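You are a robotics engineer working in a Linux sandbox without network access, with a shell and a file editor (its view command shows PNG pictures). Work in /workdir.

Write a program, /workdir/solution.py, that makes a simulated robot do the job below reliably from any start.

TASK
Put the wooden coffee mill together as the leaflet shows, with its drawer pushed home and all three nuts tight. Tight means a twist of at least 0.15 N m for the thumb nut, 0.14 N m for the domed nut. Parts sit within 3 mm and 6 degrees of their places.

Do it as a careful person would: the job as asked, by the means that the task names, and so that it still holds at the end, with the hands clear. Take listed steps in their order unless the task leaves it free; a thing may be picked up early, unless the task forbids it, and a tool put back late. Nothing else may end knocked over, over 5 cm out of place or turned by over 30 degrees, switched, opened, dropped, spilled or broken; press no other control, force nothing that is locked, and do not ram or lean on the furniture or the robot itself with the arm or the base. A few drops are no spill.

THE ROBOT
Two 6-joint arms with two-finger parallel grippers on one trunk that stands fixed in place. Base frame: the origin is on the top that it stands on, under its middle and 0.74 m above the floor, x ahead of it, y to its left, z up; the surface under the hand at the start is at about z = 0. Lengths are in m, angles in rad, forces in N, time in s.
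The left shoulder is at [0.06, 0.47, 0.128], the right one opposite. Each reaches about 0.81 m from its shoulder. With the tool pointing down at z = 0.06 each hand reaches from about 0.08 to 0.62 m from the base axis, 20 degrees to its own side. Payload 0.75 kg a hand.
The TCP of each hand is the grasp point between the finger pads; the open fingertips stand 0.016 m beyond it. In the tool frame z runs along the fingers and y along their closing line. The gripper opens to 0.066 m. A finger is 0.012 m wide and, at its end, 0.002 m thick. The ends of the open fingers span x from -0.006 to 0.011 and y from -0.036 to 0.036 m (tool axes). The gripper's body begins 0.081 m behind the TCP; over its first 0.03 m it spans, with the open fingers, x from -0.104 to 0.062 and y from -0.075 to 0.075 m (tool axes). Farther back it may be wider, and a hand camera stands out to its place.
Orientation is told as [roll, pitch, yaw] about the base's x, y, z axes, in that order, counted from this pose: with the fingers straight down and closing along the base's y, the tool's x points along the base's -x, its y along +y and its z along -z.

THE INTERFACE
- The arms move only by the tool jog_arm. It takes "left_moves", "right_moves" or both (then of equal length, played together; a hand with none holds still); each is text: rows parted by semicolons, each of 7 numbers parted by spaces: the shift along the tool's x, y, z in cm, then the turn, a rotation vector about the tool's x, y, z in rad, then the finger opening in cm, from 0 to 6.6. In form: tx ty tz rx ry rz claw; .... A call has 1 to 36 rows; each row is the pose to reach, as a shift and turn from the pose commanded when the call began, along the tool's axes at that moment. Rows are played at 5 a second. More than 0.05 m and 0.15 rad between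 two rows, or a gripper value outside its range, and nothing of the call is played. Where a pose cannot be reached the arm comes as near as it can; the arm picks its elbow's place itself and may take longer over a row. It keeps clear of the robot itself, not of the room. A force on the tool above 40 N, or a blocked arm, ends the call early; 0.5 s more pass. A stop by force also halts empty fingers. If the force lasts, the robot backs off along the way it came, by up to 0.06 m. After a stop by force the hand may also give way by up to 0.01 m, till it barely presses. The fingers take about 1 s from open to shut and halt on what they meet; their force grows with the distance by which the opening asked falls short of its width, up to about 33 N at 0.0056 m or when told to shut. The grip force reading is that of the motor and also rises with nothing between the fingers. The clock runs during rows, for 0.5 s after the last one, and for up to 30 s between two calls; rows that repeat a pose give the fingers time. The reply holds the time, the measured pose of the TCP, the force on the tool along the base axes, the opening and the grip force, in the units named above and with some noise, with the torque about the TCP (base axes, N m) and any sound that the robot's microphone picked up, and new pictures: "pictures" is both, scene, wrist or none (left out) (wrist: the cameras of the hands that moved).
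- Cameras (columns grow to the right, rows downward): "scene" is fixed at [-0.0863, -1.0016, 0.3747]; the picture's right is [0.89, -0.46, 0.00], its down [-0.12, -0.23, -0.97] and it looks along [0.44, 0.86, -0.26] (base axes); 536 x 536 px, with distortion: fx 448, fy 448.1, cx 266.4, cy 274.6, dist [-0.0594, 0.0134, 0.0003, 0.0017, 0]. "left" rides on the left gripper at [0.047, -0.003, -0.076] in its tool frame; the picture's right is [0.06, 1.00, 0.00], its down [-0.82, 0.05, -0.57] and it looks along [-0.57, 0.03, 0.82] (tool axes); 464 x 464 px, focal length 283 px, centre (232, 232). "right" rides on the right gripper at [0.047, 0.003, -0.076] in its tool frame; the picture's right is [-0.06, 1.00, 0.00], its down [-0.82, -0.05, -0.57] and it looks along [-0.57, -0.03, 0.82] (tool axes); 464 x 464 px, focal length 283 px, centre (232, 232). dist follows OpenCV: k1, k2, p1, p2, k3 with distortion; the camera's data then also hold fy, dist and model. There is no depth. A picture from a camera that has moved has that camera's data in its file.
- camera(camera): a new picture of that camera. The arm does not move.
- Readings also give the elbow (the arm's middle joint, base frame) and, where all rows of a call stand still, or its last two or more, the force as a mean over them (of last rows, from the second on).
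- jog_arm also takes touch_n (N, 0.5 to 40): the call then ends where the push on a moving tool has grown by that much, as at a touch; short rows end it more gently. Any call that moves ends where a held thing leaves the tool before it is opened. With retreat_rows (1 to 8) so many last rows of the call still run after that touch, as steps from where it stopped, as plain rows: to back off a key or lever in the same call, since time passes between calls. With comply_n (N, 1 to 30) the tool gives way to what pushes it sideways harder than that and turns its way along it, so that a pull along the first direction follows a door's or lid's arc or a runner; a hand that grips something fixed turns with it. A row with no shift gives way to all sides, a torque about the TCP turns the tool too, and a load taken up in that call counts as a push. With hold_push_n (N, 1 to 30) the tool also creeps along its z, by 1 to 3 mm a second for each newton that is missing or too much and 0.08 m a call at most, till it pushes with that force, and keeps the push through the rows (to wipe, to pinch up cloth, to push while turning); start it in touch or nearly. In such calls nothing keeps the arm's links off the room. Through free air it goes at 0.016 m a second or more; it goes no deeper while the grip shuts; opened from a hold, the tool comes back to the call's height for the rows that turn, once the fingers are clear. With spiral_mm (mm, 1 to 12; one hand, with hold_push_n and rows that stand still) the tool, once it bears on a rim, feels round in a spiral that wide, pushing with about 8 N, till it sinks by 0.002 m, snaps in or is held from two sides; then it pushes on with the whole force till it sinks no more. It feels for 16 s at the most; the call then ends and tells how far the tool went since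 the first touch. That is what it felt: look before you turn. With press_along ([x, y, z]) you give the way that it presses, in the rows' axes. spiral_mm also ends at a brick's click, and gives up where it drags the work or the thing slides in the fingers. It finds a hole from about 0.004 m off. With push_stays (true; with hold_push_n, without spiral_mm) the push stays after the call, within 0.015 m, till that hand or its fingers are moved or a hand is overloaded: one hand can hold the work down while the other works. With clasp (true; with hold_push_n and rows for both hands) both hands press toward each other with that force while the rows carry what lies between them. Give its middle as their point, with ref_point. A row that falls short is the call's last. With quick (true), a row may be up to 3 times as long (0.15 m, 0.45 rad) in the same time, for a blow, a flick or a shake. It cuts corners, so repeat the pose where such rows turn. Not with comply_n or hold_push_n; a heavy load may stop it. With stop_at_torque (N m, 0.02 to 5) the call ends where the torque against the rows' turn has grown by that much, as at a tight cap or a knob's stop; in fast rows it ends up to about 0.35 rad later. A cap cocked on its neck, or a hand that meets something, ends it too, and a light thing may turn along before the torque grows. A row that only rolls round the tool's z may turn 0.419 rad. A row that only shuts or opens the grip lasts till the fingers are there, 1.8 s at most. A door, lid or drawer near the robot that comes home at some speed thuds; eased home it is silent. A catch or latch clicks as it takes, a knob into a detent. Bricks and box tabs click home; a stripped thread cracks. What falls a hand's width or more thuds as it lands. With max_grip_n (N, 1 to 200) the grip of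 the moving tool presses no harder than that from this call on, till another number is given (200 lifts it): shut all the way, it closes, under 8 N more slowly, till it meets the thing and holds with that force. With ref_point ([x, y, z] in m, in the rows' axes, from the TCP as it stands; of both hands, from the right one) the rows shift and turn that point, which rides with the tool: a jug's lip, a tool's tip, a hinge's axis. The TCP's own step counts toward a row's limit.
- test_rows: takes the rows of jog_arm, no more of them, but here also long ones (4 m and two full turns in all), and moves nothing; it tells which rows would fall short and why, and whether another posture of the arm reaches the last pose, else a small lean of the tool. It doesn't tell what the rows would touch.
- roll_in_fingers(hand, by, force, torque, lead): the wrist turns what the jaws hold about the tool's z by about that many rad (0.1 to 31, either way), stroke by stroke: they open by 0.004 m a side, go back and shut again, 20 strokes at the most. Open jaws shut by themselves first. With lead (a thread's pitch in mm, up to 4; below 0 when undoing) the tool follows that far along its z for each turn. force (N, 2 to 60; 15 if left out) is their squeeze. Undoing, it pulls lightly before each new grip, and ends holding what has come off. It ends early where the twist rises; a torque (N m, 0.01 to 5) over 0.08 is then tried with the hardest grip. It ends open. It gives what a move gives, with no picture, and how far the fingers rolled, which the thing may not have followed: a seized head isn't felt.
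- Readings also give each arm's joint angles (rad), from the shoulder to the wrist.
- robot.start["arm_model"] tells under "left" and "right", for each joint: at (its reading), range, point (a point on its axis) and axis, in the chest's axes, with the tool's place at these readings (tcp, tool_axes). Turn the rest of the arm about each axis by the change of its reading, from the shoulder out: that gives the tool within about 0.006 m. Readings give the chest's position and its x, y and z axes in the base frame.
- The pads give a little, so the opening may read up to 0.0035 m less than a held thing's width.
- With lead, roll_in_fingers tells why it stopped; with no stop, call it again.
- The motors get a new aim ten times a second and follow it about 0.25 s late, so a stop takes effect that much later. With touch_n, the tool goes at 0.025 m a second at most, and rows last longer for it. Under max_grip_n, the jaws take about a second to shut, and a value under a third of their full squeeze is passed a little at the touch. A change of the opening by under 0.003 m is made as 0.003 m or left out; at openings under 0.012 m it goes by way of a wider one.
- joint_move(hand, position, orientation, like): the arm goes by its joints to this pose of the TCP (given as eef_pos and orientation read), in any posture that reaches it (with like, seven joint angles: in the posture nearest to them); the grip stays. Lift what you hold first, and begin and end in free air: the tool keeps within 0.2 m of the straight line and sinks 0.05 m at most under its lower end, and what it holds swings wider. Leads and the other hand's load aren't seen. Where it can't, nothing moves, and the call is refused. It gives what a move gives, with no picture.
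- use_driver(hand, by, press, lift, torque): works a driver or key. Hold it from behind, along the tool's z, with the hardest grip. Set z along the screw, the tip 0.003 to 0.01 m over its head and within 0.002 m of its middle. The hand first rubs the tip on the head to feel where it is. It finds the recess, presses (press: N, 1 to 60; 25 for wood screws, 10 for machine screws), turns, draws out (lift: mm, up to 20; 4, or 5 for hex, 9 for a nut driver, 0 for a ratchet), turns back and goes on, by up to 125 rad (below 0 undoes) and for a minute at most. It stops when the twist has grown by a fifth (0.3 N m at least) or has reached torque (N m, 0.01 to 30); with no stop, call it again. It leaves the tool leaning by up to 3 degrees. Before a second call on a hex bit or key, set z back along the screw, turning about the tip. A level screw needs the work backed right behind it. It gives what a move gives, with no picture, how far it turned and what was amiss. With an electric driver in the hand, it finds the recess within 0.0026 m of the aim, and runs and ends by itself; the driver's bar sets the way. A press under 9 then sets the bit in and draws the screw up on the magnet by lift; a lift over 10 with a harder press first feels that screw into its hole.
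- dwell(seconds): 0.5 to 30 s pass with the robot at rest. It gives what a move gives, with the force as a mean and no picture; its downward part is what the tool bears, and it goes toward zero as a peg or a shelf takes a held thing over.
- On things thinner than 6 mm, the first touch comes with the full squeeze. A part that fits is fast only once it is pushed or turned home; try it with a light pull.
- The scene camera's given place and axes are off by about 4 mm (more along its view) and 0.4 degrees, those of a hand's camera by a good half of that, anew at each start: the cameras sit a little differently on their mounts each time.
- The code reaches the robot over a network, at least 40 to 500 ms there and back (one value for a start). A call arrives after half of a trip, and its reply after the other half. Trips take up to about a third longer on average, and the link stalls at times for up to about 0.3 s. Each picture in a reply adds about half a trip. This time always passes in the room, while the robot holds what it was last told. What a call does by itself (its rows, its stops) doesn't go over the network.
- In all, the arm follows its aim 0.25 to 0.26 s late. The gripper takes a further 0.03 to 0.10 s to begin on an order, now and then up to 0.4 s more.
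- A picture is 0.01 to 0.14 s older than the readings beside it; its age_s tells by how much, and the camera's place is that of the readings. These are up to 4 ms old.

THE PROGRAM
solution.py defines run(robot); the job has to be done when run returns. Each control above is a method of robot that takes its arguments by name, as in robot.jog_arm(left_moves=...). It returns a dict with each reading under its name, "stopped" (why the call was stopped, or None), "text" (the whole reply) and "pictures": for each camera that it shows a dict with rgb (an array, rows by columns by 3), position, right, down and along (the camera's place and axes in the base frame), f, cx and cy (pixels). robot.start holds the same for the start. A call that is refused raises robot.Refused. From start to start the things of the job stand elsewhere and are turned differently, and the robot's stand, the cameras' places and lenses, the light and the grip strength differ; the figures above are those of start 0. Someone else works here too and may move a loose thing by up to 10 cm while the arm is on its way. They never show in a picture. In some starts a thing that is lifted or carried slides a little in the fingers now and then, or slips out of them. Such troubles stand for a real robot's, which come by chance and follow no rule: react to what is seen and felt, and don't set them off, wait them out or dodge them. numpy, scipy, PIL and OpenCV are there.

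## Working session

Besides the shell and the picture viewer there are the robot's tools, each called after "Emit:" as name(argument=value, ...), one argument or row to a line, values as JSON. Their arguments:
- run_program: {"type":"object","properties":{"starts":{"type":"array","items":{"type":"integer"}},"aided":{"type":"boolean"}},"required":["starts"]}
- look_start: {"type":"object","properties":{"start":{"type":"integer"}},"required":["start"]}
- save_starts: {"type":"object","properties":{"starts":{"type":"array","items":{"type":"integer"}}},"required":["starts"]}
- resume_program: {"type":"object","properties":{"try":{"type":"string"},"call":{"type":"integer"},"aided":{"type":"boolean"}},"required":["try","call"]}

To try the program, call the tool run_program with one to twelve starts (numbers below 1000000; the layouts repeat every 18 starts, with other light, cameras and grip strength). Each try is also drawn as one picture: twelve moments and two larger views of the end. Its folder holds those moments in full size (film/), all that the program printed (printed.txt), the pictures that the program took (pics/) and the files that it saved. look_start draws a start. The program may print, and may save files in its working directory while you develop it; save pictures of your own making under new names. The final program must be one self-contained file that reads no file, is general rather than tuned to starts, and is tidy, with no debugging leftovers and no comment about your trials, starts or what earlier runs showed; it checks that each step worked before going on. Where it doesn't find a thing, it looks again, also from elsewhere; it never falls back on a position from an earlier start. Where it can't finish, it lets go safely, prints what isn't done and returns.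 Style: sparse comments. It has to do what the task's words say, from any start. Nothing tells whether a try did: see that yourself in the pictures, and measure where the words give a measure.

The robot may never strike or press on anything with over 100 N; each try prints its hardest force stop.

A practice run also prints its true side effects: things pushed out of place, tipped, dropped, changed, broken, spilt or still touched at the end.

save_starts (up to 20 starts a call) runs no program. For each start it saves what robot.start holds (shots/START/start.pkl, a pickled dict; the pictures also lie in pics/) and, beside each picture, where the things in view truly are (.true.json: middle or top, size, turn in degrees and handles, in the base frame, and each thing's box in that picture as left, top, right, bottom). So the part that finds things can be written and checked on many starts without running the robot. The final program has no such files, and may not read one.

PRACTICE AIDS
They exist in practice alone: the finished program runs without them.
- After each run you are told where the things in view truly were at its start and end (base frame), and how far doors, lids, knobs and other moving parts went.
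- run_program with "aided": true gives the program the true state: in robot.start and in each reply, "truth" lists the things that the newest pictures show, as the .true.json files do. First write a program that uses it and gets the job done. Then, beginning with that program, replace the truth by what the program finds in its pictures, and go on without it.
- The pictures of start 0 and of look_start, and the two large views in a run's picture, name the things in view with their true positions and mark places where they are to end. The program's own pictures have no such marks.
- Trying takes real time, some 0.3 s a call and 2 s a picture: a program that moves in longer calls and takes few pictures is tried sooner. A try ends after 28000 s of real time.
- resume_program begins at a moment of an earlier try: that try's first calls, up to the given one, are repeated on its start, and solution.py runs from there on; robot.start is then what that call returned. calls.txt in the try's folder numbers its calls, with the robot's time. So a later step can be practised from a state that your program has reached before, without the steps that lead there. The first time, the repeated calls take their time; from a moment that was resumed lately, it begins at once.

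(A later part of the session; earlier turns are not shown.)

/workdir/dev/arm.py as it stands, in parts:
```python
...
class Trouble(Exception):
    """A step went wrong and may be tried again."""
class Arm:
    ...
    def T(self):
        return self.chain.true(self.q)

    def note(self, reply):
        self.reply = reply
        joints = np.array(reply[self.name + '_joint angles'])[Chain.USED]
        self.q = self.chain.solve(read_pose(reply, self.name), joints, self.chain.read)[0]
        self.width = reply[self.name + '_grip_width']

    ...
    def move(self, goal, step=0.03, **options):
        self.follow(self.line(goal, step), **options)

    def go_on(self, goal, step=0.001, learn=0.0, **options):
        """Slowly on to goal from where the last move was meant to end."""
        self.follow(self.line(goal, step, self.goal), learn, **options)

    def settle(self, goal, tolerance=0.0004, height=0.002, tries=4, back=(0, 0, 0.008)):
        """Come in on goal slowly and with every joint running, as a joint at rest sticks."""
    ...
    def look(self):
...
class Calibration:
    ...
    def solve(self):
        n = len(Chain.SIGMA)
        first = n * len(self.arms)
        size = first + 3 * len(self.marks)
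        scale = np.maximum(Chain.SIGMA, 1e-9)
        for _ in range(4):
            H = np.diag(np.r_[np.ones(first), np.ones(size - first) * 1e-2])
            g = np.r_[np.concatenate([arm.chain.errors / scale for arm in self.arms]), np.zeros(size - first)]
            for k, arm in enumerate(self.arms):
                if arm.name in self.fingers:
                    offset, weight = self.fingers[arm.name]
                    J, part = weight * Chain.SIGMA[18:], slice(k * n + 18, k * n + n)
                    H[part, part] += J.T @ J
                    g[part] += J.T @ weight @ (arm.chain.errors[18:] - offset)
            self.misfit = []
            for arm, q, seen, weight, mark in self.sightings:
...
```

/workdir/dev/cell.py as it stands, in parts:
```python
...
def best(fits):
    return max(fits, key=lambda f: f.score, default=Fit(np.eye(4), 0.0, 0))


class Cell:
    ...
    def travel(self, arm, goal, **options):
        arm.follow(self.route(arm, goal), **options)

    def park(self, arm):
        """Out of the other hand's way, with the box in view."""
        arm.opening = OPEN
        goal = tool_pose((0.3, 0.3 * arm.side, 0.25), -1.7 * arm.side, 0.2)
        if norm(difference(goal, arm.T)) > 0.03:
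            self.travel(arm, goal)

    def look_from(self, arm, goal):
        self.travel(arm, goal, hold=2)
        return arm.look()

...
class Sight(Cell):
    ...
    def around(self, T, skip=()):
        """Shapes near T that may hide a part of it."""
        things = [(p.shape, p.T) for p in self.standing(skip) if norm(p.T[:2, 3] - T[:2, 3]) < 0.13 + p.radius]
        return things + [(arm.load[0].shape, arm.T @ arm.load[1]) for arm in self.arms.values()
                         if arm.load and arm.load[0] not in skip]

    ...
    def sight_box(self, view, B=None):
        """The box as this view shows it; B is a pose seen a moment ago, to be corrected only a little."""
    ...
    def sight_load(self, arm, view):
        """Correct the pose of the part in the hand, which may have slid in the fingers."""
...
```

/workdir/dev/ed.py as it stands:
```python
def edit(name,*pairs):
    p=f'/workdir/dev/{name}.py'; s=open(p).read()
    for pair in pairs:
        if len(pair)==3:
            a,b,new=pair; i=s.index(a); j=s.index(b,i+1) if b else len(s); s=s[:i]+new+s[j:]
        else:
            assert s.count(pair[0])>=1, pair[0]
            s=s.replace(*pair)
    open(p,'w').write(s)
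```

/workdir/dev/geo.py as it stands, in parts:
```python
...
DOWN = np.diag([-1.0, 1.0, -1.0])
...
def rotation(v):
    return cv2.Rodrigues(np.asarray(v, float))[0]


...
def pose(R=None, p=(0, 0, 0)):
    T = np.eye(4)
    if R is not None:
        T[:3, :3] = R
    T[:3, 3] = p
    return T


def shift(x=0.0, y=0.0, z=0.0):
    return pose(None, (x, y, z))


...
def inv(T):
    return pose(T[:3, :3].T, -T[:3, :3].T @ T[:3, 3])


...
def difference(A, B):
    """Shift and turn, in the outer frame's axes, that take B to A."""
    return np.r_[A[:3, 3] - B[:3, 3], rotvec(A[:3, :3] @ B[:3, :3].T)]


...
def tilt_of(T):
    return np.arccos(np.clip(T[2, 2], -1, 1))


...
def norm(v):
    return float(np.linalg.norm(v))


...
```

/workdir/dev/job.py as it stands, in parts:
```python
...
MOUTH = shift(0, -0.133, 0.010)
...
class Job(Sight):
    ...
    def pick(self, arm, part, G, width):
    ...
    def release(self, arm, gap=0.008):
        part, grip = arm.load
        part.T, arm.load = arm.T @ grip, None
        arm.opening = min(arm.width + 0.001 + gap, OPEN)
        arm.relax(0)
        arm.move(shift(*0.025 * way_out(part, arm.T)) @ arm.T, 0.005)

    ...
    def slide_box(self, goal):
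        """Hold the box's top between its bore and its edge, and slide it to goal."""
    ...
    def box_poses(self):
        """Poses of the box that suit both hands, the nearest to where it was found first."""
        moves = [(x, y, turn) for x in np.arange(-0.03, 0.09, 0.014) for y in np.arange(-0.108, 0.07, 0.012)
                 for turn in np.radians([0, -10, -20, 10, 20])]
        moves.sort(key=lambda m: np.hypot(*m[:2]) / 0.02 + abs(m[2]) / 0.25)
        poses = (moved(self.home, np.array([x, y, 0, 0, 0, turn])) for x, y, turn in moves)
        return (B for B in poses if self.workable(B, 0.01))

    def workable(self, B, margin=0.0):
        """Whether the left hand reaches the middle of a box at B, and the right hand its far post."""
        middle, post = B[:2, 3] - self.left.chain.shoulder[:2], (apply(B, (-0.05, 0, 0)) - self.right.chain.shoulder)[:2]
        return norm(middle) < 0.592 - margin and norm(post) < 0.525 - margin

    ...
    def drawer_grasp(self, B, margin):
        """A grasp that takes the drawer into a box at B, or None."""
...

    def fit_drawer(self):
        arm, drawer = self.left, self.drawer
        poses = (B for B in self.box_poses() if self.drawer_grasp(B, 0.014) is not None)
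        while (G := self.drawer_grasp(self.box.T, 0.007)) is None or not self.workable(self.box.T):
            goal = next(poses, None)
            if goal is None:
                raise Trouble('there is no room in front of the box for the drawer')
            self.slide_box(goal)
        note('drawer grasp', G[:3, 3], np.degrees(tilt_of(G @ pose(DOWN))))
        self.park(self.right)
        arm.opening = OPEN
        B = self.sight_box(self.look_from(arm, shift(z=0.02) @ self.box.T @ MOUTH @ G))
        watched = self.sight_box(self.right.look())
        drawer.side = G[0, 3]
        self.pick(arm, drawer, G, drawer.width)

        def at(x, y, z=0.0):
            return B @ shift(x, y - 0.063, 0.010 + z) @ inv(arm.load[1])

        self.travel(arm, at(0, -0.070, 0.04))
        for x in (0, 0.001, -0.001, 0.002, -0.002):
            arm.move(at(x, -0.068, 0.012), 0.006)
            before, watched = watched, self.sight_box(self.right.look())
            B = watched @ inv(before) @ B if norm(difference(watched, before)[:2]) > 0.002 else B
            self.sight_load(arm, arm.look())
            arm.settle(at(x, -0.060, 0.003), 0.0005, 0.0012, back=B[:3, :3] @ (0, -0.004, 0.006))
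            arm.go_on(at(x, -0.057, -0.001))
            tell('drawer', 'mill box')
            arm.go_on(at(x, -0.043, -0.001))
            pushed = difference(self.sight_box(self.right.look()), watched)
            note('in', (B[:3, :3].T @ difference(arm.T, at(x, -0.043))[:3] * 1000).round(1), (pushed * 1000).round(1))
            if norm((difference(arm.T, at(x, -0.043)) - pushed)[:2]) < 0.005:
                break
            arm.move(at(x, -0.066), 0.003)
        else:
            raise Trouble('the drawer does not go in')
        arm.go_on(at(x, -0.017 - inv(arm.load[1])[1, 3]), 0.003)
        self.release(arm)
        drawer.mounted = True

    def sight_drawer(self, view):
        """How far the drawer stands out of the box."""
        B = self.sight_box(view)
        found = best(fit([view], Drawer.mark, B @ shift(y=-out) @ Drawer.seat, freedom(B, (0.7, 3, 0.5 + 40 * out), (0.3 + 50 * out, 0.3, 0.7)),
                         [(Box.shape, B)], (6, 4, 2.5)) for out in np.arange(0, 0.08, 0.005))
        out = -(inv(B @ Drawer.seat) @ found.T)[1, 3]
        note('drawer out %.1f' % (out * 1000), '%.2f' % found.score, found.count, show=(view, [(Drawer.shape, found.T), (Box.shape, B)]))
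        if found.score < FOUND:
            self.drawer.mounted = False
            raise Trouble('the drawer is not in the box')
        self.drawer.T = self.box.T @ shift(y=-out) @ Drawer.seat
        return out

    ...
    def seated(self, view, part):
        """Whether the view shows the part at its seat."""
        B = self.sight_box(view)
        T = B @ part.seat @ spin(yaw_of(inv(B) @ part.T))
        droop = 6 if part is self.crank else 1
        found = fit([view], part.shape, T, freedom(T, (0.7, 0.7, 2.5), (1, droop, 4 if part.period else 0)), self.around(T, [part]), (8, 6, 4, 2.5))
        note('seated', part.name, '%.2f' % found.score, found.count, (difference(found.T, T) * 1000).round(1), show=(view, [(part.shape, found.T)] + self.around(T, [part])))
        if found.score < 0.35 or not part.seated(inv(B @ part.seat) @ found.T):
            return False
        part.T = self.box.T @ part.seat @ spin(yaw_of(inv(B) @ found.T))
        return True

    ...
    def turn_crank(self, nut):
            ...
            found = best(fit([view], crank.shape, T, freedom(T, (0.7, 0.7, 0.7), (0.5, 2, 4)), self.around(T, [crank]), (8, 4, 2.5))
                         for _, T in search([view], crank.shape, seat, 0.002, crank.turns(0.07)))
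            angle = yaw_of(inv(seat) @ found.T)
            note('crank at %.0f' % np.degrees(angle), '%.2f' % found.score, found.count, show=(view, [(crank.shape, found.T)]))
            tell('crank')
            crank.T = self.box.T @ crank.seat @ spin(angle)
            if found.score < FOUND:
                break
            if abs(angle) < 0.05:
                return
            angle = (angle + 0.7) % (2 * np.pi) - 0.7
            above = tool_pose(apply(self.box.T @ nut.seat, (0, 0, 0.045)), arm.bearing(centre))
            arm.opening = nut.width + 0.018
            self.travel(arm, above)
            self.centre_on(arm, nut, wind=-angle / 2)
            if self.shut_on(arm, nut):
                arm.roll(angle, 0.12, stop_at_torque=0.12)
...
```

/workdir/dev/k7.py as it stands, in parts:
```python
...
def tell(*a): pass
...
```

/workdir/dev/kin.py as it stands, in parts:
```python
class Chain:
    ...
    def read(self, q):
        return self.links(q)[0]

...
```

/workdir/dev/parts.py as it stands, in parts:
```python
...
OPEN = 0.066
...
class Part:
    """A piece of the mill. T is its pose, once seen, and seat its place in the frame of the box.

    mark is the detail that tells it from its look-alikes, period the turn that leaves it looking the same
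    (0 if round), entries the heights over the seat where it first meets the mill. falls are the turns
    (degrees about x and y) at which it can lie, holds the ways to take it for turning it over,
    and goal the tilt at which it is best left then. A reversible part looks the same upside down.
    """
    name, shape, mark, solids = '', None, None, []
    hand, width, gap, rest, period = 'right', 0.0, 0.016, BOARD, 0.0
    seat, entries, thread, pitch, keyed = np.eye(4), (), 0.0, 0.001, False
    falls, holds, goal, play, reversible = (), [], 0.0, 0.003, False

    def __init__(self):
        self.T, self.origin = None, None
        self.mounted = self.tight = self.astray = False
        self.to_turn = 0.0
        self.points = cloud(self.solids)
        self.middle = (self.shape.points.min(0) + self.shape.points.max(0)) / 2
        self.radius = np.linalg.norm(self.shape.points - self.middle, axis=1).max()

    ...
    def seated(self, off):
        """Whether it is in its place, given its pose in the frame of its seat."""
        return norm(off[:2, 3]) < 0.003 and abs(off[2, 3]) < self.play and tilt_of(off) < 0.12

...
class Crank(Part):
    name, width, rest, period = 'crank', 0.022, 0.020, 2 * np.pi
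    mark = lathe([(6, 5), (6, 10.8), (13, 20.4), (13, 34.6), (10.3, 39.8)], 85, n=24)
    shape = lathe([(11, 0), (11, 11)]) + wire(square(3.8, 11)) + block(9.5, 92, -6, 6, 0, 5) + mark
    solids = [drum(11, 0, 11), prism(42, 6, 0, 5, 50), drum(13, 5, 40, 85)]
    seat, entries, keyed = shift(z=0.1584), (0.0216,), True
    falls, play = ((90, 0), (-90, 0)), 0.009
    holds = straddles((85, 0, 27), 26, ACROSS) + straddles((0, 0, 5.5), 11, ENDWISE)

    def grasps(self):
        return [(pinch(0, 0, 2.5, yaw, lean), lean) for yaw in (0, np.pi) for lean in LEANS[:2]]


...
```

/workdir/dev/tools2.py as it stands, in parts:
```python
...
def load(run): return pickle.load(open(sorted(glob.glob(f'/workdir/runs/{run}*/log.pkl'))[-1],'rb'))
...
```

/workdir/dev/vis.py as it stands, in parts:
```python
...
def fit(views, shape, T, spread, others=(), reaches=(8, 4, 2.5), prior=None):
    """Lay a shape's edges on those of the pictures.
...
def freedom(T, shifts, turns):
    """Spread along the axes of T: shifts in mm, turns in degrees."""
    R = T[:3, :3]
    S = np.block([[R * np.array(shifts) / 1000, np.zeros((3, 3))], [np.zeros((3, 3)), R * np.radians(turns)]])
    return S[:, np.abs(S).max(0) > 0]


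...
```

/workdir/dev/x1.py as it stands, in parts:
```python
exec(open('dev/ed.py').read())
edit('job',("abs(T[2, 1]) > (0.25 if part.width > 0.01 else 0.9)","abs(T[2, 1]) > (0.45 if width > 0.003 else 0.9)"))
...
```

Emit:
run_program(
  starts=[102,103,104,105,106,107],
  aided=true,
)

```text
start 102: the program ran to its end; ended at 1507 s after 704 calls; force stops 0; side effects: none; picture: runs/042_start102/film.png
truly, at the start (base frame, m): mill box middle [0.227, -0.046, 0.077], turned -72.0 degrees; grounds drawer middle [0.273, 0.272, 0.031], turned -90.0 degrees; burr ring middle [0.389, 0.287, 0.027], turned -90.0 degrees; burr shaft middle [0.374, 0.187, 0.075], turned -90.0 degrees; brass hopper middle [0.244, 0.137, 0.027], turned -90.0 degrees; shaft bridge middle [0.415, -0.332, 0.026], turned -90.0 degrees; notched collar middle [0.295, -0.421, 0.015], turned -90.0 degrees; mill crank middle [0.337, -0.325, 0.04], turned -90.0 degrees; thumb nut middle [0.245, -0.251, 0.016], turned -90.0 degrees; thumb nut middle [0.245, -0.311, 0.016], turned -90.0 degrees; box mill leaflet middle [0.604, -0.401, 0.133], turned -98.0 degrees; mill fittings board middle [0.325, -0.332, 0.011], turned -90.0 degrees; mill parts board middle [0.314, 0.207, 0.012], turned -90.0 degrees
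truly, at the end (base frame, m): mill box middle [0.254, -0.055, 0.077], turned -96.0 degrees; grounds drawer middle [0.234, -0.054, 0.031], turned -96.0 degrees; burr ring middle [0.255, -0.055, 0.092], turned -141.0 degrees; burr shaft middle [0.255, -0.056, 0.117], turned -104.0 degrees; brass hopper middle [0.254, -0.056, 0.116], turned -81.0 degrees; shaft bridge middle [0.256, -0.055, 0.138], turned -96.0 degrees; notched collar middle [0.256, -0.056, 0.153], turned -15.0 degrees; mill crank middle [0.252, -0.099, 0.178], turned -94.0 degrees; domed nut middle [0.255, -0.056, 0.178], turned 170.0 degrees; thumb nut middle [0.26, -0.005, 0.147], turned -70.0 degrees; thumb nut middle [0.25, -0.105, 0.147], turned -53.0 degrees; mill fittings board middle [0.325, -0.332, 0.011], turned -90.0 degrees; mill parts board middle [0.312, 0.207, 0.012], turned -90.0 degrees; box mill leaflet middle [0.604, -0.401, 0.133], turned -98.0 degrees

start 103: the program ran to its end; ended at 1433 s after 621 calls; force stops 0; side effects: none; picture: runs/042_start103/film.png
truly, at the start (base frame, m): mill box middle [0.243, -0.061, 0.077], turned -63.0 degrees; grounds drawer middle [0.279, 0.27, 0.031], turned -90.0 degrees; burr ring middle [0.395, 0.285, 0.027], turned -90.0 degrees; burr shaft middle [0.38, 0.185, 0.075], turned -90.0 degrees; brass hopper middle [0.249, 0.135, 0.027], turned -90.0 degrees; shaft bridge middle [0.415, -0.33, 0.026], turned -90.0 degrees; notched collar middle [0.295, -0.42, 0.015], turned -90.0 degrees; mill crank middle [0.337, -0.324, 0.04], turned -90.0 degrees; domed nut middle [0.235, -0.37, 0.02], turned -90.0 degrees; thumb nut middle [0.245, -0.25, 0.016], turned -90.0 degrees; thumb nut middle [0.245, -0.31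, 0.016], turned -90.0 degrees; mill fittings board middle [0.325, -0.33, 0.011], turned -90.0 degrees; mill parts board middle [0.32, 0.205, 0.012], turned -90.0 degrees; box mill leaflet middle [0.612, -0.407, 0.133], turned -93.0 degrees
truly, at the end (base frame, m): mill box middle [0.263, -0.07, 0.077], turned -76.0 degrees; grounds drawer middle [0.243, -0.074, 0.031], turned -76.0 degrees; burr ring middle [0.265, -0.07, 0.092], turned -136.0 degrees; burr shaft middle [0.264, -0.07, 0.117], turned -86.0 degrees; brass hopper middle [0.264, -0.07, 0.116], turned -119.0 degrees; shaft bridge middle [0.264, -0.07, 0.138], turned -76.0 degrees; notched collar middle [0.265, -0.071, 0.154], turned -82.0 degrees; mill crank middle [0.275, -0.113, 0.178], turned -76.0 degrees; domed nut middle [0.265, -0.071, 0.178], turned 142.0 degrees; thumb nut middle [0.276, -0.118, 0.147], turned -64.0 degrees; thumb nut middle [0.251, -0.021, 0.147], turned 103.0 degrees; mill fittings board middle [0.325, -0.33, 0.011], turned -90.0 degrees; mill parts board middle [0.319, 0.205, 0.012], turned -90.0 degrees; box mill leaflet middle [0.612, -0.407, 0.133], turned -93.0 degrees

start 104: the program ran to its end; ended at 1284 s after 631 calls; force stops 0; side effects: none; picture: runs/042_start104/film.png
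truly, at the start (base frame, m): mill box middle [0.231, -0.081, 0.077], turned -92.0 degrees; grounds drawer middle [0.271, 0.313, 0.031], turned -95.0 degrees; burr ring middle [0.388, 0.319, 0.027], turned -95.0 degrees; burr shaft middle [0.365, 0.221, 0.075], turned -95.0 degrees; brass hopper middle [0.232, 0.181, 0.027], turned -95.0 degrees; shaft bridge middle [0.415, -0.33, 0.026], turned -90.0 degrees; notched collar middle [0.295, -0.42, 0.015], turned -90.0 degrees; mill crank middle [0.337, -0.324, 0.04], turned -90.0 degrees; domed nut middle [0.235, -0.37, 0.02], turned -90.0 degrees; thumb nut middle [0.245, -0.25, 0.016], turned -90.0 degrees; thumb nut middle [0.245, -0.31, 0.016], turned -90.0 degrees; mill fittings board middle [0.325, -0.33, 0.011], turned -90.0 degrees; mill parts board middle [0.307, 0.245, 0.012], turned -95.0 degrees; box mill leaflet middle [0.607, -0.392, 0.133], turned -98.0 degrees
truly, at the end (base frame, m): mill box middle [0.247, -0.074, 0.077], turned -94.0 degrees; grounds drawer middle [0.227, -0.074, 0.031], turned -94.0 degrees; burr ring middle [0.249, -0.075, 0.092], turned -145.0 degrees; burr shaft middle [0.248, -0.075, 0.117], turned -104.0 degrees; brass hopper middle [0.249, -0.075, 0.116], turned -124.0 degrees; shaft bridge middle [0.248, -0.075, 0.138], turned -95.0 degrees; notched collar middle [0.249, -0.076, 0.154], turned -14.0 degrees; mill crank middle [0.245, -0.119, 0.178], turned -95.0 degrees; domed nut middle [0.248, -0.076, 0.178], turned -168.0 degrees; thumb nut middle [0.252, -0.025, 0.147], turned -53.0 degrees; thumb nut middle [0.245, -0.124, 0.147], turned -53.0 degrees; mill fittings board middle [0.325, -0.33, 0.011], turned -90.0 degrees; mill parts board middle [0.307, 0.245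, 0.012], turned -95.0 degrees; box mill leaflet middle [0.607, -0.392, 0.133], turned -98.0 degrees

start 105: the program ran to its end; ended at 1317 s after 586 calls; force stops 0; side effects: none; picture: runs/042_start105/film.png
truly, at the start (base frame, m): mill box middle [0.242, -0.041, 0.077], turned -110.0 degrees; grounds drawer middle [0.277, 0.272, 0.031], turned -95.0 degrees; burr ring middle [0.393, 0.276, 0.027], turned -95.0 degrees; burr shaft middle [0.369, 0.178, 0.075], turned -95.0 degrees; brass hopper middle [0.235, 0.14, 0.027], turned -95.0 degrees; shaft bridge middle [0.417, -0.341, 0.026], turned -82.0 degrees; notched collar middle [0.311, -0.447, 0.015], turned -82.0 degrees; mill crank middle [0.339, -0.346, 0.04], turned -82.0 degrees; domed nut middle [0.245, -0.406, 0.02], turned -82.0 degrees; thumb nut middle [0.238, -0.286, 0.016], turned -82.0 degrees; thumb nut middle [0.246, -0.345, 0.016], turned -82.0 degrees; mill fittings board middle [0.328, -0.354, 0.011], turned -82.0 degrees; box mill leaflet middle [0.608, -0.405, 0.133], turned -96.0 degrees; mill parts board middle [0.311, 0.203, 0.012], turned -95.0 degrees
truly, at the end (base frame, m): mill box middle [0.244, -0.049, 0.077], turned -114.0 degrees; grounds drawer middle [0.226, -0.04, 0.031], turned -115.0 degrees; burr ring middle [0.245, -0.049, 0.092], turned -136.0 degrees; burr shaft middle [0.245, -0.05, 0.117], turned -122.0 degrees; brass hopper middle [0.246, -0.049, 0.116], turned -129.0 degrees; shaft bridge middle [0.246, -0.05, 0.138], turned -114.0 degrees; notched collar middle [0.245, -0.051, 0.154], turned -29.0 degrees; mill crank middle [0.229, -0.091, 0.178], turned -112.0 degrees; domed nut middle [0.245, -0.051, 0.178], turned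 -178.0 degrees; thumb nut middle [0.266, -0.004, 0.147], turned -67.0 degrees; thumb nut middle [0.225, -0.095, 0.147], turned -50.0 degrees; mill fittings board middle [0.328, -0.354, 0.011], turned -82.0 degrees; mill parts board middle [0.311, 0.203, 0.012], turned -95.0 degrees; box mill leaflet middle [0.608, -0.405, 0.133], turned -96.0 degrees

start 106: the program ran to its end; ended at 1533 s after 669 calls; force stops 0; side effects: none; picture: runs/042_start106/film.png
truly, at the start (base frame, m): mill box middle [0.259, -0.035, 0.077], turned -116.0 degrees; grounds drawer middle [0.276, 0.31, 0.031], turned -89.0 degrees; burr ring middle [0.392, 0.328, 0.027], turned -89.0 degrees; burr shaft middle [0.379, 0.228, 0.075], turned -89.0 degrees; brass hopper middle [0.25, 0.175, 0.027], turned -89.0 degrees; shaft bridge middle [0.416, -0.307, 0.026], turned -97.0 degrees; notched collar middle [0.286, -0.382, 0.015], turned -97.0 degrees; mill crank middle [0.339, -0.291, 0.04], turned -97.0 degrees; domed nut middle [0.233, -0.325, 0.02], turned -97.0 degrees; thumb nut middle [0.257, -0.207, 0.016], turned -97.0 degrees; thumb nut middle [0.25, -0.267, 0.016], turned -97.0 degrees; mill fittings board middle [0.327, -0.296, 0.011], turned -97.0 degrees; mill parts board middle [0.319, 0.246, 0.012], turned -89.0 degrees; box mill leaflet middle [0.64, -0.384, 0.133], turned -90.0 degrees
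truly, at the end (base frame, m): mill box middle [0.259, -0.066, 0.077], turned -125.0 degrees; grounds drawer middle [0.243, -0.054, 0.031], turned -125.0 degrees; burr ring middle [0.26, -0.066, 0.092], turned -140.0 degrees; burr shaft middle [0.26, -0.067, 0.117], turned -133.0 degrees; brass hopper middle [0.26, -0.067, 0.116], turned -155.0 degrees; shaft bridge middle [0.26, -0.067, 0.138], turned -126.0 degrees; notched collar middle [0.26, -0.068, 0.154], turned -51.0 degrees; mill crank middle [0.236, -0.104, 0.178], turned -124.0 degrees; domed nut middle [0.26, -0.068, 0.178], turned -168.0 degrees; thumb nut middle [0.289, -0.026, 0.147], turned -120.0 degrees; thumb nut middle [0.232, -0.108, 0.147], turned -104.0 degrees; mill fittings board middle [0.327, -0.296, 0.011], turned -97.0 degrees; mill parts board middle [0.319, 0.246, 0.012], turned -89.0 degrees; box mill leaflet middle [0.64, -0.384, 0.133], turned -90.0 degrees

start 107: the program ran to its end; ended at 1640 s after 738 calls; force stops 0; side effects: none; picture: runs/042_start107/film.png
truly, at the start (base frame, m): mill box middle [0.231, -0.08, 0.077], turned -91.0 degrees; grounds drawer middle [0.272, 0.285, 0.031], turned -105.0 degrees; burr ring middle [0.388, 0.27, 0.027], turned -105.0 degrees; burr shaft middle [0.348, 0.177, 0.075], turned -105.0 degrees; brass hopper middle [0.209, 0.162, 0.027], turned -105.0 degrees; shaft bridge middle [0.417, -0.328, 0.026], turned -80.0 degrees; notched collar middle [0.314, -0.437, 0.015], turned -80.0 degrees; mill crank middle [0.339, -0.335, 0.04], turned -80.0 degrees; domed nut middle [0.247, -0.398, 0.02], turned -80.0 degrees; thumb nut middle [0.236, -0.278, 0.016], turned -80.0 degrees; thumb nut middle [0.246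, -0.337, 0.016], turned -80.0 degrees; mill fittings board middle [0.329, -0.344, 0.011], turned -80.0 degrees; mill parts board middle [0.295, 0.212, 0.012], turned -105.0 degrees
truly, at the end (base frame, m): mill box middle [0.257, -0.076, 0.077], turned -91.0 degrees; grounds drawer middle [0.237, -0.077, 0.031], turned -91.0 degrees; burr ring middle [0.258, -0.077, 0.092], turned -150.0 degrees; burr shaft middle [0.258, -0.078, 0.117], turned -101.0 degrees; brass hopper middle [0.259, -0.077, 0.116], turned -119.0 degrees; shaft bridge middle [0.258, -0.077, 0.138], turned -91.0 degrees; notched collar middle [0.258, -0.078, 0.154], turned -7.0 degrees; mill crank middle [0.257, -0.122, 0.177], turned -91.0 degrees; domed nut middle [0.258, -0.078, 0.179], turned -163.0 degrees; thumb nut middle [0.257, -0.126, 0.147], turned -39.0 degrees; thumb nut middle [0.259, -0.026, 0.147], turned -25.0 degrees; mill fittings board middle [0.329, -0.344, 0.011], turned -80.0 degrees; mill parts board middle [0.295, 0.212, 0.012], turned -105.0 degrees; box mill leaflet middle [0.618, -0.416, 0.133], turned -91.0 degrees
```

```bash
cd /workdir; ./q 042 | sed 's/; fittings board.*//'
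```

```text
## 042_start102
   off off in out44.6 out-0.0 |119 ring s-1.9 |149 shaft s-0.9 |185 hopper s-0.8 |215 bridge s-4.8 |252 thumb refind0.07
Trouble with the thumb nut: the thumb nut is not where it was.
   thumb nut [250 30 16] -2/0; thumb nut2 [268 -8 16] 0/0
[264] inspect thumb nut 3 0.66/0.65 287.0 tilt 0 [ 283. -294. 16.]
   thumb nut [250 30 16] -2/0; thumb nut2 [268 -8 16] 0/0
   |264 thumb |264 thumb slid s5.6 rd-0.3 .1! .22 .22 .21 .2! |368 thumb |381 thumb s2.6 rd-0.0 .1! .22! |453 collar s-1.7 |488 crank s-1.5 seated0.39 |531 domed s3.4 rd-5.1 .1! .22 .22 .21 .2 .19 .18 .18 .18 .17! crank-143 crank2
   grip 26.4 END box [0.254, -0.055] -96/0; drawer [ 1 -20 31] 0/0; ring [ 0 1 92] -45/0; shaft [ 1 1 117] -8/0; hopper [ 1 0 116] 15/0; ridge [ 0 2 138] 0/0; collar [ 1 2 153] 81/0; crank [ 44 3 178] 2/0; domed nut [ 1 1 178] 266/0; thumb nut [-50 1 147] 26/0; thumb nut2 [ 50 1 147] 43/0
## 042_start103
   off off refind0.15
Trouble with the drawer: the drawer is not where it was.
   grounds drawer [-275 72 31] -20/0
[91] inspect drawer 3 0.42/0.69 927.0 tilt 1 [258. 222. 32.]
   grounds drawer [-275 72 31] -20/0
   in out40.7 out0.2 |129 ring s-0.4 |162 shaft slid s-0.5 |196 hopper s-0.4 |226 bridge s0.1 |261 thumb s4.3 rd-4.0 .1! .22! |347 thumb |361 thumb s6.0 rd-0.1 .1! .22! |430 collar s-1.4 |465 crank s-0.2 seated0.52 |505 domed s4.9 rd-4.9 .1! .22 .22! crank-159 crank0
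   grip 33.4 END box [0.263, -0.07] -76/0; drawer [ -1 -20 31] 0/0; ring [ 0 2 92] -60/0; shaft [ 0 1 117] -10/1; hopper [ 0 1 116] -43/0; ridge [ 0 1 138] 0/0; collar [ 1 2 154] -6/1; crank [ 45 1 178] 0/1; domed nut [ 1 2 178] 218/1; thumb nut [ 50 1 147] 12/0; thumb nut2 [-50 0 147] 179/0
## 042_start104
   off off off in out45.1 out0.2 |129 ring s-0.3 |157 shaft s-0.7 |193 hopper s-0.5 |222 bridge s-0.0 |259 thumb |273 thumb s5.0 rd-0.1 .1! .22! |341 thumb |357 thumb s2.1 rd0.0 .1! .22! |428 collar s-1.9 |465 crank s-1.0 seated0.45 |504 domed s4.2 rd-3.1 .1! .22 .22 .21 .2! crank-144 crank-0
   grip 30.8 END box [0.247, -0.074] -94/0; drawer [ 1 -20 31] 0/0; ring [ 1 2 92] -51/0; shaft [ 1 1 117] -10/1; hopper [ 1 2 116] -30/0; ridge [ 1 1 138] -1/0; collar [ 2 2 154] 80/1; crank [ 45 1 178] -1/1; domed nut [ 2 1 178] -74/1; thumb nut [-49 2 147] 41/0; thumb nut2 [ 50 1 147] 41/0
## 042_start105
   in out42.4 out-0.2 |98 ring s-0.2 |131 shaft s-0.6 |165 hopper slid s-0.9 |193 bridge |207 bridge s0.1 |228 thumb |243 thumb s5.1 rd0.0 .1! .22 .22 .21! |331 thumb |344 thumb s5.6 rd-0.0 .1! .22! |414 collar s-1.3 |447 crank s0.2 |480 domed refind0.46 |496 domed s3.3 rd-4.9 .1! .22! crank-125 crank2
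   grip 32.4 END box [0.244, -0.049] -114/0; drawer [ -1 -20 31] -1/0; ring [ 0 1 92] -22/0; shaft [ 1 1 117] -8/1; hopper [ -1 2 116] -15/0; ridge [ 0 2 138] 0/0; collar [ 1 2 154] 85/1; crank [ 44 3 178] 2/1; domed nut [ 1 2 178] -64/1; thumb nut [-50 2 147] 47/0; thumb nut2 [ 50 1 147] 64/0
## 042_start106
   off off in out42.7 out-0.3 |117 ring s-0.9 |148 shaft s-1.0 |183 hopper s-1.8 |215 bridge s1.6 |250 thumb |264 thumb s5.0 rd-0.3 .1 rd-0.3 .1! .22 .22 .21! |361 thumb |375 thumb s5.3 rd-0.4 .1! .22! |446 collar s-1.8 |479 crank
[492] jog_arm NOTE stopped in row 6 (right hand): the held thing left the tool
Trouble with the crank: the crank slipped out of the fingers.
   mill crank [137 193 40] 27/0
[502] inspect crank 3 0.62/0.62 685.0 tilt 0 [ 333. -286. 40.]
   mill crank [137 193 40] 27/0
   |502 crank |504 crank s-2.3 |540 domed slid |556 domed s3.6 rd-2.2 .1! .22 .22 .21 .2! crank-110 crank1
   grip 30.9 END box [0.259, -0.066] -125/0; drawer [ -1 -20 31] 0/0; ring [-1 1 92] -15/0; shaft [ 0 1 117] -8/0; hopper [ 0 1 116] -30/0; ridge [ 0 1 138] -1/0; collar [ 1 2 154] 74/0; crank [ 44 3 178] 1/0; domed nut [ 1 2 178] -43/0; thumb nut [-50 2 147] 5/0; thumb nut2 [ 50 2 147] 21/0
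## 042_start107
   off off in in in
Trouble with the drawer: the left hand cannot reach there.
   grounds drawer [ 1 -62 31] 0/0
[136] inspect drawer 3 0.60/0.61 691.0 tilt 0 [191. -75. 32.]
   grounds drawer [ 1 -62 31] 0/0
   out43.0 out0.1 |144 ring s-0.5 |176 shaft s-0.5 |212 hopper s-0.4 |243 bridge s-5.7 |282 thumb s0.3 rd-0.0 .1! .22 .22 .21 .2 .19! |404 thumb |418 thumb s2.1 rd-0.1 .1! .22 .22 .21 .2! |513 collar s-5.9 |549 crank s-1.0 seated0.29 seated0.51 |591 domed |606 domed s-1.4 rd-4.9 .1! .22 .22 .21 .2 .19! crank-148 crank-0
   grip 24.9 END box [0.257, -0.076] -91/0; drawer [ 1 -20 31] 0/0; ring [ 1 1 92] -59/0; shaft [ 2 1 117] -10/1; hopper [ 1 2 116] -28/0; ridge [ 1 1 138] 0/0; collar [ 2 1 154] 84/1; crank [ 46 1 177] 0/1; domed nut [ 2 1 179] -72/1; thumb nut [ 50 1 147] 52/0; thumb nut2 [-50 1 147] 66/0
```

```bash
cd /workdir; sed 's/  */ /g' runs/042_start107/out.txt | sed -n '/drawer grasp/,/plan burr ring/p' | grep -v "STATE" | cut -c1-170; grep -h "seated crank" runs/042*/out.txt | sed 's/  */ /g'
```

```text
[77] drawer grasp [ 0.034 -0.0188 0.0374] 12.032113697747281
[80] box 0.77 581 [-0.2 0.4 0.6 -4.5] <2 v32>
[81] box 0.81 401 [ 1.2 2.6 -0.3 7.3] <3 v33>
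[83] refind drawer 0.68 [-0.1 0.4 0.4 -2.3] <4 v34>
[85] refind drawer 0.61 [-0.1 -0.1 0.1 0.1] <5 v35>
[91] closed [-1.7 -0.5 0.1] width 0.0032 25.4
[93] load 0.69/0.69 390 [ 0.8 0.2 -0.4 0.9 -19. 5.1] <6 v36>
[96] box 0.80 403 [ 1.4 -0.3 -1.5 1.5] <7 v37>
[97] load 0.66/0.66 384 [ 0.9 -0. 0.6 5.9 -10.5 6. ] <8 v38>
 TRUTH mill box [0.242, -0.069] -91/0; grounds drawer [ 0 -123 31] 0/0
[104] box 0.80 380 [ 6.9 0.2 -2.3 27.2] <9 v39>
[104] in [ 3.8 -2.2 -1.4] [ 6.9 0.2 -0.8 -0.4 3.3 27.2]
[107] box 0.80 381 [ 0. -0.1 -2.5 1.6] <10 v40>
[108] load 0.66/0.66 389 [ 0.5 0. -0.1 4.1 -23.1 9.6] <11 v41>
 TRUTH mill box [0.247, -0.069] -89/0; grounds drawer [ 0 -122 29] -1/2
[113] box 0.79 360 [ 5.9 -0. -2.3 33.4] <12 v42>
[113] in [ 2.6 -4.6 -2. ] [ 5.9 -0. 0.1 -0.5 -2.7 33.4]
[116] box 0.80 362 [-0.1 0. -2.5 0.5] <13 v43>
[117] load 0.78/0.78 451 [ -0.7 -0.1 -0.9 6.2 -60.5 9.2] <14 v44>
 TRUTH mill box [0.252, -0.068] -87/0; grounds drawer [ 0 -121 34] -1/0
[124] box 0.79 361 [ 0.4 -0.2 -2.9 0.2] <15 v45>
[124] in [ 1.9 -1.1 0.1] [ 0.4 -0.2 -0.3 -0.1 -1. 0.2]
Trouble with the drawer: the left hand cannot reach there.
 TRUTH mill box [0.252, -0.068] -87/0; grounds drawer [ 1 -62 31] 0/0
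[130] find box 0.68 495 [-2.8 -1.3 -0.4 2.1] <16 v46>
[136] inspect drawer 3 0.60/0.61 691.0 tilt 0 [191. -75. 32.] <17 v47>
 TRUTH mill box [0.252, -0.068] -87/0; grounds drawer [ 1 -62 31] 0/0
[138] box 0.76 580 [ 1.1 -0.3 0.6 -2.5] <18 v50>
[138] drawer out 43.0 0.69 189 <19 v50>
 TRUTH mill box [0.252, -0.068] -87/0; grounds drawer [ 1 -62 31] 0/0
[144] box 0.76 618 [-0.2 0.2 1. -0.7] <20 v51>
[144] drawer out 0.1 0.54 169 <21 v51>
 TRUTH mill box [0.253, -0.068] -87/0; grounds drawer [ 1 -20 31] 0/0
[144] plan burr ring cost 0.70 yaw [-30. -73.] lean 20.0
[522] seated crank 0.79 222 [ -0.2 0.1 7.2 171.4 1.6 1.6] <101 v105>
[528] seated crank 0.39 234 [ 0.6 0.2 3.1 17.7 6.9 -9.7] <103 v106>
[496] seated crank 0.75 274 [ 0.4 -0. 5.5 133.7 82. -10.2] <100 v103>
[502] seated crank 0.73 236 [ 0.3 0.5 5.2 160. 116.2 8.5] <102 v104>
[502] seated crank 0.52 220 [ 0.6 0.3 3.7 58.5 39.8 3.7] <104 v105>
[495] seated crank 0.85 221 [ 0.1 -0.7 7.2 191.6 2.3 0.7] <97 v98>
[501] seated crank 0.45 235 [ 1.2 0.2 3.3 65. 5.3 -22.2] <99 v99>
[477] seated crank 0.61 226 [ -0.7 -0.1 4.2 61. -68. 12.7] <95 v96>
[537] seated crank 0.55 208 [ -0.6 0.8 1.4 37.3 -88.1 84.1] <105 v108>
[582] seated crank 0.81 216 [ 0.3 0.3 6.2 179.7 49.2 -86.8] <110 v114>
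[588] seated crank 0.29 214 [ 0.1 -0.1 -2.2 18.7 9.6 51.7] <112 v115>
[588] seated crank 0.51 227 [ -0.4 0.4 4.1 93.3 33.5 -51. ] <114 v116>
```

```bash
cd /workdir; for f in runs/042*/out.txt runs/041*/out.txt; do sed 's/  */ /g' $f | grep -A1 "seated crank" | grep -v "STATE\|^--\|box 0" | cut -c1-150; sed 's/  */ /g' $f | sed -n '/plan domed/,/stroke/p' | grep "sunk\|TRUTH" | cut -c1-150; echo; done; ./s 042_start107 x3 c3 110 112 114
```

```text
[522] seated crank 0.79 222 [ -0.2 0.1 7.2 171.4 1.6 1.6] <101 v105>
 TRUTH mill box [0.256, -0.051] -95/0; mill crank [ 46 2 176] 1/11
[528] seated crank 0.39 234 [ 0.6 0.2 3.1 17.7 6.9 -9.7] <103 v106>
[554] sunk to 3.4 [ 0.3 1.1 24.3 -6.6 -0.2]
 TRUTH mill box [0.255, -0.052] -95/0; mill crank [-33 -27 178] 221/0; domed nut [ 0 1 178] 151/0

[496] seated crank 0.75 274 [ 0.4 -0. 5.5 133.7 82. -10.2] <100 v103>
 TRUTH mill box [0.264, -0.069] -76/0; mill crank [ 46 9 175] 8/12
[502] seated crank 0.73 236 [ 0.3 0.5 5.2 160. 116.2 8.5] <102 v104>
[502] seated crank 0.52 220 [ 0.6 0.3 3.7 58.5 39.8 3.7] <104 v105>
[529] sunk to 4.9 [ 0.3 0.3 20.8 -8.4 1.7]
 TRUTH mill box [0.263, -0.07] -76/0; mill crank [-40 -18 178] 206/0; domed nut [ -1 1 178] 104/0

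[495] seated crank 0.85 221 [ 0.1 -0.7 7.2 191.6 2.3 0.7] <97 v98>
 TRUTH mill box [0.248, -0.074] -94/0; mill crank [ 48 1 176] 0/12
[501] seated crank 0.45 235 [ 1.2 0.2 3.3 65. 5.3 -22.2] <99 v99>
[526] sunk to 4.2 [ 0.3 0.8 20.4 -5.8 -6.5]
 TRUTH mill box [0.248, -0.074] -94/0; mill crank [-34 -26 178] 218/0; domed nut [ 0 0 178] 239/0

[477] seated crank 0.61 226 [ -0.7 -0.1 4.2 61. -68. 12.7] <95 v96>
 TRUTH mill box [0.245, -0.049] -114/0; mill crank [ 45 -8 175] -9/12
[506] sunk to 3.3 [ 0.3 -0.1 24.8 -8.5 5.1]
 TRUTH mill box [0.244, -0.049] -114/0; mill crank [-24 -35 178] 238/0; domed nut [ -1 2 178] 172/0

[537] seated crank 0.55 208 [ -0.6 0.8 1.4 37.3 -88.1 84.1] <105 v108>
 TRUTH mill box [0.26, -0.065] -125/0; mill crank [ 44 -16 174] -16/15
[566] sunk to 3.6 [ 0.1 0.6 22.9 -11.2 -3.8]
 TRUTH mill box [0.26, -0.065] -125/0; mill crank [-13 -41 178] 252/0; domed nut [ 0 1 178] 295/0

[582] seated crank 0.81 216 [ 0.3 0.3 6.2 179.7 49.2 -86.8] <110 v114>
 TRUTH mill box [0.257, -0.076] -91/0; mill crank [ 46 7 176] 6/11
[588] seated crank 0.29 214 [ 0.1 -0.1 -2.2 18.7 9.6 51.7] <112 v115>
[588] seated crank 0.51 227 [ -0.4 0.4 4.1 93.3 33.5 -51. ] <114 v116>
[617] sunk to -1.4 [ 0.3 1.2 20.5 -2.6 -3.6]
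 TRUTH mill box [0.257, -0.076] -91/0; mill crank [-35 -25 178] 216/0; domed nut [ 0 1 178] 152/0

[825] seated crank 0.66 213 [ 0.2 -0.1 3.8 109.7 47.1 23.3] <139 v149>
 TRUTH mill box [0.282, -0.072] -75/0; mill crank [ 46 9 175] 7/14
[848] sunk to 4.1 [ -0.1 0.4 16.2 -11.1 1.1]
 TRUTH mill box [0.282, -0.072] -75/0; mill crank [-40 -18 178] 204/0; domed nut [ 0 0 178] 127/0
```

View /workdir/v/a.png

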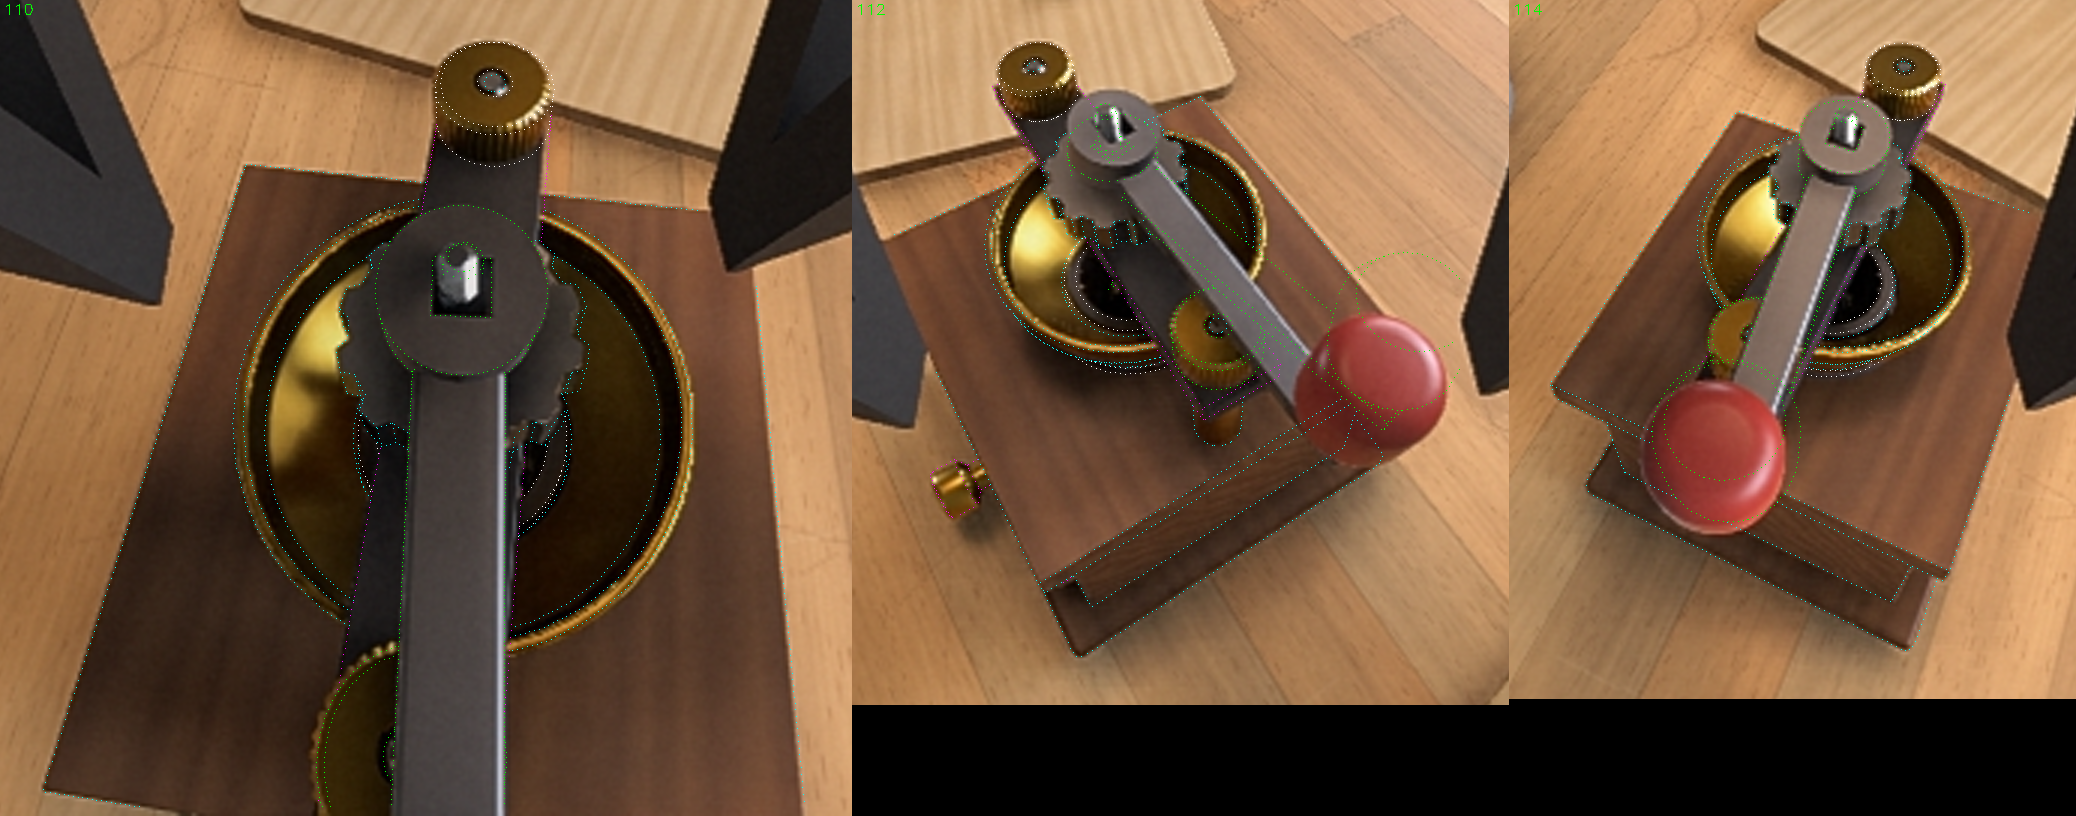

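```bash
cd /workdir; python3 - <<'P'
exec(open('dev/ed.py').read())
edit('parts',
("    falls, holds, goal, play, reversible = (), [], 0.0, 0.003, False\n","    falls, holds, goal, reversible, droop = (), [], 0.0, False, 0.0\n"),
("and abs(off[2, 3]) < self.play and tilt_of(off) < 0.12","and abs(off[2, 3]) < 0.003 + 0.035 * self.droop and tilt_of(off) < 0.12 + self.droop"),
("    falls, play = ((90, 0), (-90, 0)), 0.009\n","    falls, droop = ((90, 0), (-90, 0)), 0.2\n"),
("""    (0 if round), entries the heights over the seat where it first meets the mill. falls are the turns
    (degrees about x and y) at which it can lie, holds the ways to take it for turning it over,
    and goal the tilt at which it is best left then. A reversible part looks the same upside down.
""","""    (0 if round), entries the heights over the seat where it first meets the mill, and droop how far it
    hangs there until it is clamped. falls are the turns (degrees about x and y) at which it can lie,
    holds the ways to take it for turning it over, and goal the tilt at which it is best left then.
    A reversible part looks the same upside down.
"""))
edit('job',
("""        droop = 6 if part is self.crank else 1
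        found = fit([view], part.shape, T, freedom(T, (0.7, 0.7, 2.5), (1, droop, 4 if part.period else 0)), self.around(T, [part]), (8, 6, 4, 2.5))
""","""        spread = freedom(T, (0.7, 0.7, 2.5), (1, 1 + 20 * part.droop, 4 if part.period else 0))
        found = best(fit([view], part.shape, T @ pose(rotation((0, droop, 0)), (0, 0, 0.03 * droop)), spread, self.around(T, [part]), (8, 6, 4, 2.5))
                     for droop in {0, part.droop, 1.3 * part.droop})
"""),
("    def fit_drawer(self):","    def sight_drawer(self, view):",'''    def fit_drawer(self):
        arm, drawer = self.left, self.drawer
        poses = (B for B in self.box_poses() if self.drawer_grasp(B, 0.014) is not None)
        while (G := self.drawer_grasp(self.box.T, 0.007)) is None or not self.workable(self.box.T):
            goal = next(poses, None)
            if goal is None:
                raise Trouble('there is no room in front of the box for the drawer')
            self.slide_box(goal)
        note('drawer grasp', G[:3, 3], np.degrees(tilt_of(G @ pose(DOWN))))
        self.park(self.right)
        arm.opening = OPEN
        B = self.sight_box(self.look_from(arm, shift(z=0.02) @ self.box.T @ MOUTH @ G))
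        watched = self.sight_box(self.right.look())
        drawer.side = G[0, 3]
        self.pick(arm, drawer, G, drawer.width)
        self.travel(arm, B @ shift(z=0.04) @ MOUTH @ inv(arm.load[1]))
        try:
            self.enter_drawer(arm, B, watched)
        except Trouble:
            if arm.load:
                arm.move(self.box.T @ shift(y=-0.005, z=0.002) @ MOUTH @ inv(arm.load[1]), 0.005)
            raise
        drawer.mounted = True
        self.release(arm)

    def enter_drawer(self, arm, B, watched):
        """Slide the drawer in the hand into the box at B, while the other camera watches whether that gives way."""
        def at(x, y, z=0.0):
            return B @ shift(x, y - 0.063, 0.010 + z) @ inv(arm.load[1])

        for x in (0, 0.001, -0.001, 0.002, -0.002):
            arm.move(at(x, -0.068, 0.012), 0.006)
            before, watched = watched, self.sight_box(self.right.look())
            B = watched @ inv(before) @ B if norm(difference(watched, before)[:2]) > 0.002 else B
            self.sight_load(arm, arm.look())
            arm.settle(at(x, -0.060, 0.003), 0.0005, 0.0012, back=B[:3, :3] @ (0, -0.004, 0.006))
            arm.go_on(at(x, -0.057, -0.001))
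            tell('drawer', 'mill box')
            arm.go_on(at(x, -0.043, -0.001))
            pushed = difference(self.sight_box(self.right.look()), watched)
            note('in', (B[:3, :3].T @ difference(arm.T, at(x, -0.043))[:3] * 1000).round(1), (pushed * 1000).round(1))
            if norm((difference(arm.T, at(x, -0.043)) - pushed)[:2]) < 0.005:
                return arm.go_on(at(x, -0.017 - inv(arm.load[1])[1, 3]), 0.003)
            arm.move(at(x, -0.066), 0.003)
        raise Trouble('the drawer does not go in')

'''),
("""        for _ in range(4):
            arm.opening = OPEN
            centre = self.box.T[:3, 3] + (0, 0, 0.16)""","""        for tolerance in (0.03, 0.03, 0.04, 0.05, 0.06):
            arm.opening = OPEN
            centre = self.box.T[:3, 3] + (0, 0, 0.16)"""),
("if abs(angle) < 0.05:","if abs(angle) < tolerance:"))
P
./b m5
```

```text
ok 2110 lines
```

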